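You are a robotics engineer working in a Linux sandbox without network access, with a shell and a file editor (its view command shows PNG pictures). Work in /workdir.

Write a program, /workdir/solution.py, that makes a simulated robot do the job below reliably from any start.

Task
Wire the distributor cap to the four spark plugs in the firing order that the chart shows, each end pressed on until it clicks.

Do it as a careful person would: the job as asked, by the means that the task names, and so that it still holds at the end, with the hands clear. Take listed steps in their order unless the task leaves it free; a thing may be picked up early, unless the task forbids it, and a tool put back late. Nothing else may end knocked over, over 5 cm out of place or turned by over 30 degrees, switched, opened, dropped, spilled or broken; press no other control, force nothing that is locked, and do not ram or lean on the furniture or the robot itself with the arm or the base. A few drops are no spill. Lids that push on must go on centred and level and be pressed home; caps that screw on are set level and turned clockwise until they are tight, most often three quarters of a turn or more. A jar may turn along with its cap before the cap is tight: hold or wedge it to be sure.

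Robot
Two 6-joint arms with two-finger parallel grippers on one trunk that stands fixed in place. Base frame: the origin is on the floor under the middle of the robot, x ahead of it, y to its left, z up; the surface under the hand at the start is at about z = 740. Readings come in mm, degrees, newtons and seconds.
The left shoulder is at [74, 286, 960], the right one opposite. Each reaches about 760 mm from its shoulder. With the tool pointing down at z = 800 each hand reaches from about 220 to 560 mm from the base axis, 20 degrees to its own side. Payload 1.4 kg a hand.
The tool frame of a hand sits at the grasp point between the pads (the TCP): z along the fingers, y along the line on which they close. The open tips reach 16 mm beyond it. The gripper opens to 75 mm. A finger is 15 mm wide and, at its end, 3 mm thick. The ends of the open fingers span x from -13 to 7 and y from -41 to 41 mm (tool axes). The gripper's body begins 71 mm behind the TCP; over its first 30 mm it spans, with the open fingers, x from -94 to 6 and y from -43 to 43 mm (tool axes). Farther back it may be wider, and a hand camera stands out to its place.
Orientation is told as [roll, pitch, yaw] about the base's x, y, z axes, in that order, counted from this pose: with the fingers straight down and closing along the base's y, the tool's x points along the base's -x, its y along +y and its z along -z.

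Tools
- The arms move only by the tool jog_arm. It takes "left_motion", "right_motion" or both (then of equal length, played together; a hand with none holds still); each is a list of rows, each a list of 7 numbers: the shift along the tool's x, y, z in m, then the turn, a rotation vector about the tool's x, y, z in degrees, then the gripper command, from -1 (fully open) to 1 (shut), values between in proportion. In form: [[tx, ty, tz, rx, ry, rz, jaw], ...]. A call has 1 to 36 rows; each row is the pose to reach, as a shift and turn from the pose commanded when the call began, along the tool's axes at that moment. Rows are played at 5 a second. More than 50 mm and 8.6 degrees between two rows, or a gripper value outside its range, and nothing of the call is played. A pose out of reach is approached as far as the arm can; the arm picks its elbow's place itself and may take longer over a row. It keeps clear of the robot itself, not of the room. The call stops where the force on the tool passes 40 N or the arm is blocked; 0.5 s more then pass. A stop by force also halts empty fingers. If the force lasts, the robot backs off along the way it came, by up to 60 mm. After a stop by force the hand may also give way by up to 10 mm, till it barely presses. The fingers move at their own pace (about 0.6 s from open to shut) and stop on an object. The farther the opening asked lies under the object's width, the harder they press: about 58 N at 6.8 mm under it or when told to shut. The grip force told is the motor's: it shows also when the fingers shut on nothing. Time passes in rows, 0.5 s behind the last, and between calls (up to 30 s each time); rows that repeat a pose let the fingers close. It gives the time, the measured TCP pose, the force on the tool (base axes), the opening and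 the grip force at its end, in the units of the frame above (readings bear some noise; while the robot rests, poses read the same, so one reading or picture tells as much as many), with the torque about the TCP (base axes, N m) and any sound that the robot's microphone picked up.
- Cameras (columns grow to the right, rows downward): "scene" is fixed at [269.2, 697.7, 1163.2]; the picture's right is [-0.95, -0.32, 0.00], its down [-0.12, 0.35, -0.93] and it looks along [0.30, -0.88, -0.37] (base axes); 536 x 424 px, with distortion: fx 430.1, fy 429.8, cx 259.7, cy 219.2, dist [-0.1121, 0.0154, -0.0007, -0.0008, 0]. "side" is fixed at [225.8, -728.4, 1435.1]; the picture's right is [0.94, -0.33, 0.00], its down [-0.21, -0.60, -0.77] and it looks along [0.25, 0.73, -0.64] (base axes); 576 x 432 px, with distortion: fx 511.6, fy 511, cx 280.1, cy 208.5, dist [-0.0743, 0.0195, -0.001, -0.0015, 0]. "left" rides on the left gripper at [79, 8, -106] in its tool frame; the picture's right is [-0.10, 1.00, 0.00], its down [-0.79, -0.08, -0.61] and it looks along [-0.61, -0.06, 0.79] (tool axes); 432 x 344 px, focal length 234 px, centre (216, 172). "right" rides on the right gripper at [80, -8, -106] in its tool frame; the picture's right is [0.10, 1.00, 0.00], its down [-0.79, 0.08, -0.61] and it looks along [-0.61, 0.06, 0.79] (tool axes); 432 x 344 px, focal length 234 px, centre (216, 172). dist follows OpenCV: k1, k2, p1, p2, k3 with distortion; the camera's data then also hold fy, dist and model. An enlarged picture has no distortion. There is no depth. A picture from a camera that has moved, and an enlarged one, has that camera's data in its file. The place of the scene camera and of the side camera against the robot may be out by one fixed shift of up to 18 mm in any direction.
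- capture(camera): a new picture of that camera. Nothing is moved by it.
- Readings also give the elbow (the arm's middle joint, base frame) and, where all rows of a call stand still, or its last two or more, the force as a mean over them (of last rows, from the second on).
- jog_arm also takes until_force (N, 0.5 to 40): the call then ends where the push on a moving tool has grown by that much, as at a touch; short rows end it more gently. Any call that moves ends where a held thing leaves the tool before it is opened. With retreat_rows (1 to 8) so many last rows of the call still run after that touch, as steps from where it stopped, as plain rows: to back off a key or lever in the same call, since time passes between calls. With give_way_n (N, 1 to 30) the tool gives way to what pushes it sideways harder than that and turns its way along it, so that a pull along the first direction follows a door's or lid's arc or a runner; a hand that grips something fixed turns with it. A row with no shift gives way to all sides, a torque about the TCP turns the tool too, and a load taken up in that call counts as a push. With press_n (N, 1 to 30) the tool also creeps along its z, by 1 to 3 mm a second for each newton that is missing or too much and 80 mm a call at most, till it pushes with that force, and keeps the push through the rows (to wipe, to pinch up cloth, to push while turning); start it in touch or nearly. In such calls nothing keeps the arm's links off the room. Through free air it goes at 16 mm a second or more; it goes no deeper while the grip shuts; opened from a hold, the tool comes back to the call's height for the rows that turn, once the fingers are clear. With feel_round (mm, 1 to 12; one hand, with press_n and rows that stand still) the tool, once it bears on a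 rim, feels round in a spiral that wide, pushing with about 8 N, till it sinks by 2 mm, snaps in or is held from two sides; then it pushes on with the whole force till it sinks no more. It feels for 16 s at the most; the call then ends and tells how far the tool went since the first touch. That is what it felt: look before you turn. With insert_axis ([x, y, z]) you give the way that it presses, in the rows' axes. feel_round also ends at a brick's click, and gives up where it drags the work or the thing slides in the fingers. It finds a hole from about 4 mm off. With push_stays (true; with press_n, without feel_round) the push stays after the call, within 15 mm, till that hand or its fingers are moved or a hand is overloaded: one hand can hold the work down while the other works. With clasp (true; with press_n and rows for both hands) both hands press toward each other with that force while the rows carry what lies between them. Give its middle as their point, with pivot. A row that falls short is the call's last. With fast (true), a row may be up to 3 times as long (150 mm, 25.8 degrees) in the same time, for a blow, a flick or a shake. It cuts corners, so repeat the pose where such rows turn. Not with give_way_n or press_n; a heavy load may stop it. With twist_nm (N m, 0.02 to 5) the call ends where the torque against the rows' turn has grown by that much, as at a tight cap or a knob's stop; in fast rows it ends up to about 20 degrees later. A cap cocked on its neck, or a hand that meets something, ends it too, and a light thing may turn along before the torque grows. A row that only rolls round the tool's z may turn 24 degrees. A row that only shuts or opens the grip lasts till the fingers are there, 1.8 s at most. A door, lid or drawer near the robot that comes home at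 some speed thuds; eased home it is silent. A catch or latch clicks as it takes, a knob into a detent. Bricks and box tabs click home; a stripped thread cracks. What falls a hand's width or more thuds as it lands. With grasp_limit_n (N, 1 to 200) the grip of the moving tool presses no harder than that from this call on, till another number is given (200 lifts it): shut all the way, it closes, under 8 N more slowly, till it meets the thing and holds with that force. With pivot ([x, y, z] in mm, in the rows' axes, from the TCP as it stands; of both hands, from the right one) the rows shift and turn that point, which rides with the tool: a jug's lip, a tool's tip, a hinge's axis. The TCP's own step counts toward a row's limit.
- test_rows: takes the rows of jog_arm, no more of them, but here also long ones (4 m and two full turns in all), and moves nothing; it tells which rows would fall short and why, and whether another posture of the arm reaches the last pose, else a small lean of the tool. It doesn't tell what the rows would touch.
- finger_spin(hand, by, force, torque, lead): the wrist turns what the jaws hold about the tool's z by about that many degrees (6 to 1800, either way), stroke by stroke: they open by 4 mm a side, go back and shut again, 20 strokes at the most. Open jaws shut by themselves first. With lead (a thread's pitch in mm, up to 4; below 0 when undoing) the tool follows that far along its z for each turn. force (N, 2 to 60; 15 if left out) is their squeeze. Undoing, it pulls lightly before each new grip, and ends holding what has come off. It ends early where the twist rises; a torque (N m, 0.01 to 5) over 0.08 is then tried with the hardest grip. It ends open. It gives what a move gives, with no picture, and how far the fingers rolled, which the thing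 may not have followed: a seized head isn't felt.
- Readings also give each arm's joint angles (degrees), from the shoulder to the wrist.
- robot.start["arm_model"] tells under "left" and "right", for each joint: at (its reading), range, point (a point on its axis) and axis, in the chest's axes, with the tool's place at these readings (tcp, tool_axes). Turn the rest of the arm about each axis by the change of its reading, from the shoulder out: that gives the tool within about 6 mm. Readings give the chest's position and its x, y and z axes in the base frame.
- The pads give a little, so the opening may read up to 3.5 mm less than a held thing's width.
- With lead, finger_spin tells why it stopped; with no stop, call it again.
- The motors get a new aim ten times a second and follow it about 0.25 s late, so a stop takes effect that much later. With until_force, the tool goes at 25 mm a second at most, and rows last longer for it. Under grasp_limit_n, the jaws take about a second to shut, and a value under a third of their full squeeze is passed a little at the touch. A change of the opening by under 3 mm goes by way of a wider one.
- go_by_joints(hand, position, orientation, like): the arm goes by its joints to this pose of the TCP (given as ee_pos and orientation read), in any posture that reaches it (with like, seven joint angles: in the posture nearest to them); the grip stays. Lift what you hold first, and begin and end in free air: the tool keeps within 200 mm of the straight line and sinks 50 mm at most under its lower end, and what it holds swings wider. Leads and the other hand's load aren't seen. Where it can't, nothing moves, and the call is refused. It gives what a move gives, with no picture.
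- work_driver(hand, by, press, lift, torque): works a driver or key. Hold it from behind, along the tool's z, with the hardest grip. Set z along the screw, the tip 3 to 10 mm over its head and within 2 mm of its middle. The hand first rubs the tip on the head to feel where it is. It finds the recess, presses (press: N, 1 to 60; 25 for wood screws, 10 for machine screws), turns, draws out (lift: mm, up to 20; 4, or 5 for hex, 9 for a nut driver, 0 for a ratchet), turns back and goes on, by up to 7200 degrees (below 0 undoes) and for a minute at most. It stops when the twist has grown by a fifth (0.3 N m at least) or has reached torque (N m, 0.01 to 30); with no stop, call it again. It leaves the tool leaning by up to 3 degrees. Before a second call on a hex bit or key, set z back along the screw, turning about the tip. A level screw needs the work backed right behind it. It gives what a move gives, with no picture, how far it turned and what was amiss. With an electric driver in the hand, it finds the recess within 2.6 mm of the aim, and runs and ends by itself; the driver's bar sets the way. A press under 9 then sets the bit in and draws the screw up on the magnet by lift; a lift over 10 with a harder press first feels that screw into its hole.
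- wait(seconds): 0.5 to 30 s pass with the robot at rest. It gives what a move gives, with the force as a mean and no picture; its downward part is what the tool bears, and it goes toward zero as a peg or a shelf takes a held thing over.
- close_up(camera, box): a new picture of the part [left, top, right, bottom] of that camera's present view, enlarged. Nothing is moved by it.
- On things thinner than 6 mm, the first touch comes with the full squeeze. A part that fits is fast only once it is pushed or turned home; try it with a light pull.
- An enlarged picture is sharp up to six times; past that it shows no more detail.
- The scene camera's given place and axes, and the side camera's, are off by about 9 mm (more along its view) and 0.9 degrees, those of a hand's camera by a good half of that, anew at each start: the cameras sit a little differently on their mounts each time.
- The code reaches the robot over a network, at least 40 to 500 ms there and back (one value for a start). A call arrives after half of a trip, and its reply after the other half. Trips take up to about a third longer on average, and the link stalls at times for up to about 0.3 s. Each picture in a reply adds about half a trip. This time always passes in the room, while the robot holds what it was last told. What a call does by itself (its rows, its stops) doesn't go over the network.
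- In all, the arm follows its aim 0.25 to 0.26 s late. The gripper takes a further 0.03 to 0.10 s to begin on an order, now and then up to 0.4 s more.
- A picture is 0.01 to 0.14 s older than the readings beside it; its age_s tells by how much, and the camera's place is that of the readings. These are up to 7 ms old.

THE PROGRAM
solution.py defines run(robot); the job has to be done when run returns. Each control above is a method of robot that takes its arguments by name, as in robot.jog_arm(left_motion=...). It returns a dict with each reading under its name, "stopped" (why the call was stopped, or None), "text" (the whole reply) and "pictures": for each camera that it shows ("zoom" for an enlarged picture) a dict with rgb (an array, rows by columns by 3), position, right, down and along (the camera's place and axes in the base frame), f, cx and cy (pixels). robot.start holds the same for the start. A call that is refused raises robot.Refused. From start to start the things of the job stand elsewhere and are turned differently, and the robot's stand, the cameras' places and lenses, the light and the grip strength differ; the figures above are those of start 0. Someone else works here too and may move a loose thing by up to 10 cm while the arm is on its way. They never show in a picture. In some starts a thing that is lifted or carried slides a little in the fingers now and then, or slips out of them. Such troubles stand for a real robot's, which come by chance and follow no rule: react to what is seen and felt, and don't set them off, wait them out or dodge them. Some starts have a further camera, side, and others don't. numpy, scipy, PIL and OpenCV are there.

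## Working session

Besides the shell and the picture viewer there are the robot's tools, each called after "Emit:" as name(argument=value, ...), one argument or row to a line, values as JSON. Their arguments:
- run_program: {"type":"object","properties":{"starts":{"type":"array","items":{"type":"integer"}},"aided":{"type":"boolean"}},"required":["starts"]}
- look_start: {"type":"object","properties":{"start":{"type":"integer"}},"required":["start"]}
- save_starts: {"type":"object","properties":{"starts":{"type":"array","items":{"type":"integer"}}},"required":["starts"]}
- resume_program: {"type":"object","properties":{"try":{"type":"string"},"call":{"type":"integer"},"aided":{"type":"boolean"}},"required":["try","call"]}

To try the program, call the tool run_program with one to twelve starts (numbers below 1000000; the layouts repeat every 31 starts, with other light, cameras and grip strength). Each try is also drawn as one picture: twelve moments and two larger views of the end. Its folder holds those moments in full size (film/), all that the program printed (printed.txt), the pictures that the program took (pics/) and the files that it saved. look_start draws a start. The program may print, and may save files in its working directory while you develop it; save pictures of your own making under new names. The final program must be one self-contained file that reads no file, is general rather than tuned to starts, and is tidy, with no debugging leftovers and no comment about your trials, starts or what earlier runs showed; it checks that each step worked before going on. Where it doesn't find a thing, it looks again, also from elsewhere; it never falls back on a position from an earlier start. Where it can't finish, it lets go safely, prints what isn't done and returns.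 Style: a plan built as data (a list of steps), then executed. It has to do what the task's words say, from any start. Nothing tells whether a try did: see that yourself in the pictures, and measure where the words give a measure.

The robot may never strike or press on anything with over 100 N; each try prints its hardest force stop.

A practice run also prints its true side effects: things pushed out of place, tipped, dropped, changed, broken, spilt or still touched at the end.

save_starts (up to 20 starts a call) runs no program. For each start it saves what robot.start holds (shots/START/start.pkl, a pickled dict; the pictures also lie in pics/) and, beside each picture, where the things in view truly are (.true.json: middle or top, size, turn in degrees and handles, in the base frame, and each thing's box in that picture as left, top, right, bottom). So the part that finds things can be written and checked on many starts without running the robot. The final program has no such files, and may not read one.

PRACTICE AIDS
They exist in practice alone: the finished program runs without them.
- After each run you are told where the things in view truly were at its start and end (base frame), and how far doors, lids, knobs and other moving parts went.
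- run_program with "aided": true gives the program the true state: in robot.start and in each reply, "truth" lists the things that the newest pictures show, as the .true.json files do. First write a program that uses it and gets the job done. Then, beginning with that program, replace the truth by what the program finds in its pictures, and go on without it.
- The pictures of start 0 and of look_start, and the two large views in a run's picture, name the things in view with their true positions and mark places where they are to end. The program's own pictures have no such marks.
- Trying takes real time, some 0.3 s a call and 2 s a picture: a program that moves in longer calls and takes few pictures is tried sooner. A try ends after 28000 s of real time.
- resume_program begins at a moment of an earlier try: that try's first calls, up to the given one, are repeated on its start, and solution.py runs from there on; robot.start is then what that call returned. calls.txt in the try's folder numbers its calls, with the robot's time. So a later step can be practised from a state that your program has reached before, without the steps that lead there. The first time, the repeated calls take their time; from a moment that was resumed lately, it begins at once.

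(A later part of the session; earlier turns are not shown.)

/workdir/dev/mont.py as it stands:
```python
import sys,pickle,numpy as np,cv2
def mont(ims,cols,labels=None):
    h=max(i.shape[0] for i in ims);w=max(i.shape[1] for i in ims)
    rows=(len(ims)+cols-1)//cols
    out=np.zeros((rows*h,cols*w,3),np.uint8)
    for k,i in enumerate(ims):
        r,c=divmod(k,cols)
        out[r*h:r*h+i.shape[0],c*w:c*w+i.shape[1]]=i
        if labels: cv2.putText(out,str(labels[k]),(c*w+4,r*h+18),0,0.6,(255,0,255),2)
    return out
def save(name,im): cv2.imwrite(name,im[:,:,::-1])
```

```bash
cd /workdir && cat dev/harness.py dev/fake.py dev/ed.py dev/build.py dev/st.py dev/bias.py; cat solution.py
```

```text
import sys;sys.path.insert(0,'/workdir/dev')
from dbg import *
import traceback,os,shutil
SRC=open('/workdir/dev/sol.py').read()
G={'rob':None,'rig':None,'quiet':False,'n':0}
def n(): return len(G['rob'].log)-1
def live(): return len(G['rob'].log)>=len(G['rob'].old)-G.get('back',0)
def say(*a): note(f'[{n()}]',*a)
def pic(tag,im):
    if live(): G['n']+=1;cv2.imwrite(f'd{n():03d}_{G["n"]:03d}_{tag}.jpg',im[:,:,::-1],[1,88])
def wrap(obj,name):
    def deco(f):
        old=getattr(obj,name)
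        setattr(obj,name,lambda *a,**k:f(old,*a,**k))
    return deco
last={};CASES=[]
@wrap(Rig,'view')
def _(old,rig,hand,picture):
    v=old(rig,hand,picture);v.call=n();v.hand=hand;return v
@wrap(sol,'fit')
def _(old,*a,**k):
    r=old(*a,**k);last['fit']=r;return r
@wrap(sol,'minimise')
def _(old,cost,mean,*a,**k):
    t=time.process_time();r=old(cost,mean,*a,**k);say('  minimise',r[0].round(),'cost',round(float(cost(np.array(mean,float)[None])[0]),2),'->',round(float(r[1]),2),f'{time.process_time()-t:.1f}s');return r
def truth(kind=None):
    for _,_,r in G['rob'].log[::-1]:
        if 'truth' in r: return r['truth']
    return []
@wrap(sol,'locate')
def _(old,shape,views,guess,scatter,*a,**k):
    res=old(shape,views,guess,scatter,*a,**k);E,su=res.end,res.support
    who=sys._getframe(2).f_code.co_name
    if who=='<listcomp>':who=sys._getframe(3).f_code.co_name
    if who!='lying_ends':
        rig=G['rig'];kind=next(k for k in KINDS if shape in(ENDS[k],HELD_ENDS[k]))
        CASES.append(dict(who=who,kind=kind,views=[(v.call,v.hand,v.pose.copy(),rig.balances[v.hand]) for v in views],guess=guess,found=E,support=su,tool=rig.tool(views[0].hand),board=rig.board()))
        say('  locate',who,round(su,2),'step',last['fit'][0],'at',place(E,MIDDLE),'axis',E[:3,2].round(2).tolist())
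        if live():pic(who,draw(views[-1],shape,E,1))
    return res
@wrap(Rig,'sight')
def _(old,rig,hand,views,shape,*a,**k):
    r=old(rig,hand,views,shape,*a,**k);say('  sight',hand,type(shape).__name__,r is not None,round(last['fit'][2],2),last['fit'][0])
    if live() and isinstance(shape,Shape):pic('board',draw(views[-1],shape,r if r is not None else rig.board(),1))
    return r
@wrap(Rig,'call')
def _(old,rig,name,**k):
    G['rig']=rig;r=old(rig,name,**k)
    if r.get('stopped') or r.get('heard'):say('  !!',r.get('stopped'),'| heard',r.get('heard'),'| w',r.get('left_width'),r.get('right_width'))
    return r
def true_off(cyl,kind):
    rig=G['rig'];p=place(rig.board(),post_top(cyl,kind))
    T=[t for t in truth() if t['name'].startswith(kind)]
    if not T:return None
    t=min(T,key=lambda t:length(np.array(t['centre'])-p-10*UP));return t['centre'],t['tilt']
@wrap(Job,'line_up')
def _(old,job,cyl,kind,*a,**k):
    r=old(job,cyl,kind,*a,**k);h=STANCES[cyl][kind][0];H=job.holds[h].end
    say('  held',place(H,MIDDLE),'slant',round(angle_between(H[:3,2],-UP)),'tip',job.tip(cyl,kind),'true',true_off(cyl,kind));return r
@wrap(Job,'tip')
def _(old,job,cyl,kind):
    r=old(job,cyl,kind)
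    if sys._getframe(2).f_code.co_name!='_':say('  tip',r)
    return r
@wrap(Job,'choose_end')
def _(old,job,cyl):
    r=old(job,cyl);say('  chose',r[0],r[1],place(inverse(job.rig.board())@r[2],MIDDLE),'heading',round(heading(r[2][:3,2])),'cost',round(job.grip_on_table(r[0],r[2])[0],1));return r
@wrap(Job,'lying_ends')
def _(old,job,view,kind):
    r=old(job,view,kind);say('  ends',kind,[(place(inverse(job.rig.board())@e,MIDDLE).round().tolist(),round(float(s),2)) for e,s in r]);return r
@wrap(sol,'room_beside')
def _(old,view,end):
    r=old(view,end);say('  room',np.array(r));return r
@wrap(sol,'triangulate')
def _(old,*a):
    r=old(*a);say('  tri',place(r[0],MIDDLE),r[0][:3,2].round(2).tolist(),'tilt',round(angle_between(r[0][:3,2],UP)),'miss',round(r[1],1));return r
@wrap(Job,'find_hanging_end')
def _(old,job,holder,kind):
    m,a=hanging_end(job.rig.tool(holder),job.holds[holder]);say('  expect',m,a.round(2).tolist(),'true',[(t['name'][0],t['centre'],t['tilt']) for t in truth() if 'end' in t['name'] and t['centre'][2]>900])
    return old(job,holder,kind)
@wrap(Job,'press')
def _(old,job,cyl,kind):
    was=kind in job.seated;r=old(job,cyl,kind)
    if G.get('seat') and not was and G['rob']._r is not None and live():
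        rig=job.rig;h=STANCES[cyl][kind][0];keep=(rig.state.copy(),rig.doubt.copy(),dict(job.boards),dict(job.holds));rob=rig.robot;rig.robot=G['rob']
        try: say('  SEATED',kind,job.tip(cyl,kind));job.line_up(cyl,kind)
        except Trouble as e: say(e)
        rig.state,rig.doubt=keep[:2];job.boards.update(keep[2]);job.holds.update(keep[3])
    return r
@wrap(Job,'shut_on')
def _(old,job,hand,kind,end,*a):
    say('  shut',hand,kind,'middle in tool',place(inverse(job.rig.tool(hand))@end,MIDDLE))
    try: return old(job,hand,kind,end,*a)
    finally: say('  width',job.rig.width(hand),'slant',round(angle_between(job.holds[hand].end[:3,2],-UP)))
def step_wrap(name):
    @wrap(Job,name)
    def _(old,job,*a):
        say('==',name,a,'t',job.rig.reading['time'])
        try: r=old(job,*a)
        except Trouble as e:
            say('TROUBLE',name,a,e)
            raise
        if name=='find_the_board':say('  board',job.rig.state[:4])
        if name in G.get('snap',()) and live() and G['rob']._r is not None:
            P=G['rob']._r.start['pictures'];c='side' if 'side' in P else 'scene'
            pic('after_'+name,G['rob']._r.capture(camera=c)['pictures'][c]['rgb'])
        return r
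for s in {p[0] for p in make_plan()}|{'recover'}:step_wrap(s)
def main(robot,run=None,upto=0,snap=(),seat=False):
    G['seat']=seat
    rob=G['rob']=Tap(robot,run,upto);G['snap']=snap
    open('sol_used.txt','w').write(SRC)
    try: sol.run(rob)
    except StopIteration: pass
    except Exception: note(traceback.format_exc());print(traceback.format_exc()[-900:])
    finally:
        say('END t',G['rig'].reading['time']);rob.dump();pickle.dump(CASES,open('cases.pkl','wb'))
# dry run on a fake robot that moves exactly and shows the start pictures
import sys;sys.path.insert(0,'/workdir/dev')
from dbg import *
d=pickle.load(open('/workdir/shots/0/start.pkl','rb'))
class R:
    Refused=KeyError;start=d
    def __init__(s):s.r=dict(d)
    def jog_arm(s,**k):
        r=dict(s.r)
        for h in HANDS:
            if h+'_motion' in k:
                rows=np.array(k[h+'_motion']);assert len(rows)<=36
                P=[np.eye(4)]+[nudge(x[:6]*([1000]*3+[1]*3)) for x in rows]
                st=np.array([step_of(inverse(a)@b) for a,b in zip(P,P[1:])]);assert length(st[:,:3]).max()<50 and length(st[:,3:]).max()<8.6,st
                ro,pi,ya=r[h+'_orientation'];T=tool_pose(r[h+'_ee_pos'],pi,ya,ro)@P[-1]
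                r[h+'_ee_pos']=T[:3,3].tolist();r[h+'_orientation']=Rotation.from_matrix(T[:3,:3]@np.diag([-1.,1,-1])).as_euler('xyz',degrees=True).tolist()
                r[h+'_width']=max(16,(1-rows[-1,6])*37.5)
        print('   rows',len(rows),[(np.round(r[h+'_ee_pos']).tolist(),np.round(r[h+'_orientation']).tolist()) for h in HANDS])
        r['stopped']=None;s.r=r;return r
om=sol.minimise
def mm(cost,mean,*a,**k):
    t=time.time();r=om(cost,mean,*a,**k);print('  min',r[0].round(),round(r[1],2),round(time.time()-t,1));return r
sol.minimise=mm
for wired,cyl,h,kind in (([],1,'left','orange'),([],1,'right','black'),([1],3,'right','orange'),([1,3],4,'left','black'),([1,3,4],2,'right','black'),([1,3,4],2,'left','orange')):
  for bx,by in ((554,-61),(445,-180)):
    print(wired,h,kind,bx,by)
    job=Job(R());rig=job.rig;rig.forget(bx,by,0);job.rest();job.wired+=wired
    end=end_pose(np.array([bx-250,by+SIDE[h]*220,749.]),turn(UP,10)@X_AXIS);c,g=job.grip_on_table(h,end);print('grip',c)
    job.mover.travel({h:shift(110*UP)@end@g});rig.move({h:end@g});job.shut_on(h,kind,end,np.cross(end[:3,2],UP)*(1 if kind=="black" else -1));job.lift(h)
    o=OTHER[h];rig.openings[o]=55
    m,H,T=job.mover.meeting(h);print(job.mover.margins({h:job.mover.posture(h,H)[0],o:job.mover.posture(o,T)[0]},True))
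    job.mover.travel({h:H,o:T@back(110)});rig.move({o:T});job.shut_on(o,[k for k in KINDS if k!=kind][0],T@inverse(grip(64,21)),np.zeros(3));print([handy(x) for x in job.holds.values()])
    job.carry(cyl);print(job.bearings,job.mover.margins({x:rig.angles(x) for x in HANDS}))
A,B,C,D,P,F=['/workdir/dev/src/'+n+'.py' for n in('a_head','b_vision','c_models','d_robot','e_plan','f_job')]
H='/workdir/dev/harness.py'
def sub(f,a,b):
    s=open(f).read();assert s.count(a)>=1,(f,a);open(f,'w').write(s.replace(a,b))
def cut(f,a,b,new):
    s=open(f).read();i=s.index(a);j=s.index(b,i+1) if b else len(s);open(f,'w').write(s[:i]+new+s[j:])
import glob
s='\n\n'.join(open(f).read().rstrip('\n')+'\n' for f in sorted(glob.glob('/workdir/dev/src/*.py')))
open('/workdir/dev/sol.py','w').write(s)
import sys,re,glob
# st.py RUNGLOB step-regex line-regex [only-trouble]
for f in sorted(glob.glob(f'/workdir/runs/{sys.argv[1]}/notes.txt')):
    blocks=re.split(r'\n(?=\[\d+\] ==)',open(f).read());out=[]
    for b in blocks:
        L=b.split('\n')
        if not re.search(sys.argv[2],L[0]) or len(L)<2:continue
        if len(sys.argv)>4 and ('TROUBLE' in b)!=(sys.argv[4]=='1'):continue
        out+=[re.sub(r' +',' ',l).replace('[ ','[').replace('. ',' ').replace('.]',']').replace('.0,',',').replace('.0]',']')[:170] for l in L if l==L[0] or re.search(sys.argv[3],l)]
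    if out:print('#####',f.split('/')[-2]);print('\n'.join(out))
import sys,re,glob,numpy as np
np.set_printoptions(suppress=True,precision=1,linewidth=200)
BE={(1,'black'):68,(1,'orange'):-25,(3,'black'):-68,(3,'orange'):20,(4,'black'):-85,(4,'orange'):20,(2,'black'):85,(2,'orange'):-25}
R={'black':[],'orange':[]};S={'black':[],'orange':[]}
num=lambda s:np.array(list(map(float,re.findall(r'-?[\d.]+',s))))
for f in sorted(glob.glob(f'/workdir/runs/{sys.argv[1]}/notes.txt')):
    T=open(f).read();free={};seat={}
    for b in re.split(r'\n(?=\[\d+\] ==)',T):
        m=re.match(r"\[\d+\] == (enter|press) \((\d), '(\w+)'",b)
        if not m:continue
        key=(int(m[2]),m[3])
        bb=re.search(r'bearing (-?[\d.]+)',b)
        if bb:BE[key]=float(bb[1])
        for h in re.finditer(r'held (\[.*?\]) slant (\d+) tip (\[.*?\]) true \((\[.*?\]), (\d+)',b):
            if m[1]=='enter' and 2<num(h[3])[2]<8 and int(h[5])<3: free.setdefault(key,[]).append((num(h[3]),num(h[4]),num(h[1]),BE[key]))
            if m[1]=='press' and 'SEATED' in b: seat[key]=num(h[4]);S[key[1]].append(np.r_[num(h[3]),num(h[1])[2]])
    for key in seat:
        for tip,true,held,be in free.get(key,[]):
            d=true-seat[key];a=np.radians(be);d=np.array([d[0]*np.cos(a)+d[1]*np.sin(a),-d[0]*np.sin(a)+d[1]*np.cos(a),d[2]-(12.4 if key[1]=='black' else 20.5)])
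            R[key[1]].append(np.r_[tip-d,held[2]])
for k in R:
    print(k,'free est-true',len(R[k]),np.mean(R[k],0),np.std(R[k],0),'seated',len(S[k]),np.mean(S[k],0),np.std(S[k],0));print(np.array(R[k]).T[[0,3]])
import sys; sys.path.insert(0,'/workdir/dev')
import harness
def run(robot): harness.main(robot,snap=('let_go',),seat=True)
```

```bash
cd /workdir && cat dev/dbg.py dev/dm.py dev/raw.py dev/tr.py; ls runs | tail -40; ls dev
```

```text
import sys,pickle,time,copy;sys.path.insert(0,'/workdir/dev')
from sol import *
import sol
from mont import mont,save
np.set_printoptions(suppress=True,precision=1,linewidth=200)
def pack(r):
    r=dict(r)
    if r.get('pictures'): r['pictures']={k:{**p,'rgb':cv2.imencode('.png',p['rgb'])[1]} for k,p in r['pictures'].items()}
    return r
def unpack(r):
    r=dict(r)
    if r.get('pictures'): r['pictures']={k:{**p,'rgb':p['rgb'] if p['rgb'].ndim==3 else cv2.imdecode(p['rgb'],1)} for k,p in r['pictures'].items()}
    return r
def load(run): return [(n,k,unpack(r)) for n,k,r in pickle.load(open(f'/workdir/runs/{run}/log.pkl','rb'))]
_f=None
def note(*a):
    global _f
    if _f is None:_f=open('notes.txt','w')
    print(*a,file=_f,flush=True)
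def image(view,sc=2): return cv2.resize(np.clip(view.rgb,0,255).astype(np.uint8),None,fx=sc,fy=sc,interpolation=cv2.INTER_CUBIC)
def overlay(im,view,shape,pose,sc=2,reach=3):
    p,n,k=shape.outline(view,pose)
    if len(p):
        w=place(pose,p);o,wt=match_edges(view,w,n,k,reach)
        for u,a,b in zip(view.project(w),o,wt):
            cv2.circle(im,tuple(int(round(x*4)) for x in (u+.5)*sc-.5),4,(0,255,0) if b>.5 and abs(a)<1.2 else (255,0,255),-1,shift=2)
    return im
def draw(view,shape,pose,sc=2): return overlay(image(view,sc),view,shape,pose,sc)
def truth_end(t):
    a=np.radians(t['yaw']+90);return end_pose(np.array(t['centre'],float),np.array([np.cos(a),np.sin(a),0]))
class Tap:
    """records every call; answers the first n calls from an earlier log"""
    def __init__(s,robot,run=None,n=0):
        s.old=load(run)[:n+1] if run else [('start',{},robot.start)]
        s._r=robot;s.start=s.old[0][2];s.Refused=getattr(robot,'Refused',KeyError);s.log=[s.old[0]]
    def __getattr__(s,name):
        def g(**kw):
            k=len(s.log)
            if k<len(s.old):
                assert s.old[k][0]==name,(k,name,s.old[k][0])
                r=s.old[k][2]
            else:
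                if s._r is None: raise StopIteration
                r=getattr(s._r,name)(**kw)
            s.log.append((name,kw,r));return r
        return g
    def dump(s): pickle.dump([(n,k,pack(r)) for n,k,r in s.log],open('log.pkl','wb'))
def cases(run):
    L=load(run)
    for c in pickle.load(open(f'/workdir/runs/{run}/cases.pkl','rb')):
        c['calls']=[v[0] for v in c['views']];c['hand']=c['views'][0][1];c['truth']=L[c['calls'][0]][2].get('truth',[]);c['run']=run
        c['views']=[View(list(L[k][2]['pictures'].values())[0],p,b) for k,h,p,b in c['views']]
        yield c
import sys,glob,os,re;sys.path.insert(0,'/workdir/dev')
from mont import *
# dm.py RUN cols scale regex [a-b]
run=sorted(glob.glob(f'/workdir/runs/{sys.argv[1]}'))[-1];cols=int(sys.argv[2]);sc=float(sys.argv[3])
fs=[f for f in sorted(glob.glob(run+'/d*.jpg')) if re.search(sys.argv[4],os.path.basename(f))]
if len(sys.argv)>5:
    sel=set()
    for a in sys.argv[5:]:
        x,_,y=a.partition('-');sel|=set(range(int(x),int(y or x)+1))
    fs=[f for f in fs if int(os.path.basename(f)[1:4]) in sel]
ims=[cv2.imread(f)[:,:,::-1] for f in fs]
ims=[cv2.resize(i,(int(432*sc),int(i.shape[0]*432*sc/i.shape[1])),interpolation=cv2.INTER_AREA if 432*sc<=i.shape[1] else cv2.INTER_CUBIC) for i in ims]
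save('/workdir/view/a.png',mont(ims,cols,[os.path.basename(f)[1:4]+os.path.basename(f)[8:-4][:9] for f in fs]))
import sys;sys.path.insert(0,'/workdir/dev')
from dbg import *
import glob
# raw.py cols scale RUN:k,k ...
ims=[];lab=[]
for a in sys.argv[3:]:
    run,ks=a.split(':');run=sorted(glob.glob('/workdir/runs/'+run))[-1].split('/')[-1];L=pickle.load(open(f'/workdir/runs/{run}/log.pkl','rb'))
    for k in ks.split(','):
        x,_,y=k.partition('-')
        for j in range(int(x),int(y or x)+1):
            if L[j][0]=='jog_arm':continue
            for nm,p in unpack(L[j][2]).get('pictures',{}).items():
                sc=float(sys.argv[2]);im=p['rgb'];ims.append(cv2.resize(im,(int(432*sc),int(344*sc)),interpolation=cv2.INTER_CUBIC if sc>1 else cv2.INTER_AREA));lab.append(f'{run.split("start")[1]}:{j} {nm}')
save('/workdir/view/a.png',mont(ims,int(sys.argv[1]),lab))
import sys;sys.path.insert(0,'/workdir/dev')
from dbg import *
import glob
for a in sys.argv[1:]:
    run,ks=a.split(':');run=sorted(glob.glob('/workdir/runs/'+run))[-1].split('/')[-1];L=pickle.load(open(f'/workdir/runs/{run}/log.pkl','rb'));print('##',run)
    x,y=map(int,ks.split('-'));t=0
    for j in range(x,min(y+1,len(L))):
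        n,kw,r=L[j];t=r.get('time',t)
        print(j,n[:3],''.join(k[0]+str(len(v)) for k,v in kw.items() if 'motion' in k) or kw.get('camera','')[:1],t,[(e['name'][0],*map(int,e['centre']),e['tilt']) for e in r.get('truth',[]) if 'end' in e['name'] and e['centre'][2]>900],r.get('stopped') or '',r.get('heard',''))
007_start21
007_start4
007_start9
008_start0
009_start0
010_start0
011_start0
011_start35
012_start0
013_start0
014_start0
015_start12
015_start14
015_start15
015_start16
015_start19
015_start20
015_start24
015_start25
015_start26
015_start27
015_start7
015_start8
016_start0
016_start21
017_start0
017_start1
017_start12
017_start14
017_start19
017_start2
017_start21
017_start24
017_start3
017_start5
017_start7
017_start8
018_start0
018_start7
019_start11
__pycache__
ba0.py
bias.py
bm.py
boards.pkl
body.pkl
build.py
cal.pkl
core.py
dbg.py
dm.py
ed.py
ex.py
exp010.py
exp013.py
exp014.py
fake.py
harness.py
lib.py
mont.py
n.sh
par.json
raw.py
refine.py
show.py
sol.py
sol_old.py
solution_debug.py
src
src_017
src_old
st.py
surv.pkl
t1.py
t10.py
t11.py
t12.py
t13.py
t14.py
t15.py
t16.py
t17.py
t18.py
t2.py
t3.py
t4.py
t5.py
t6.py
t7.py
t8.py
t9.py
tr.py
```

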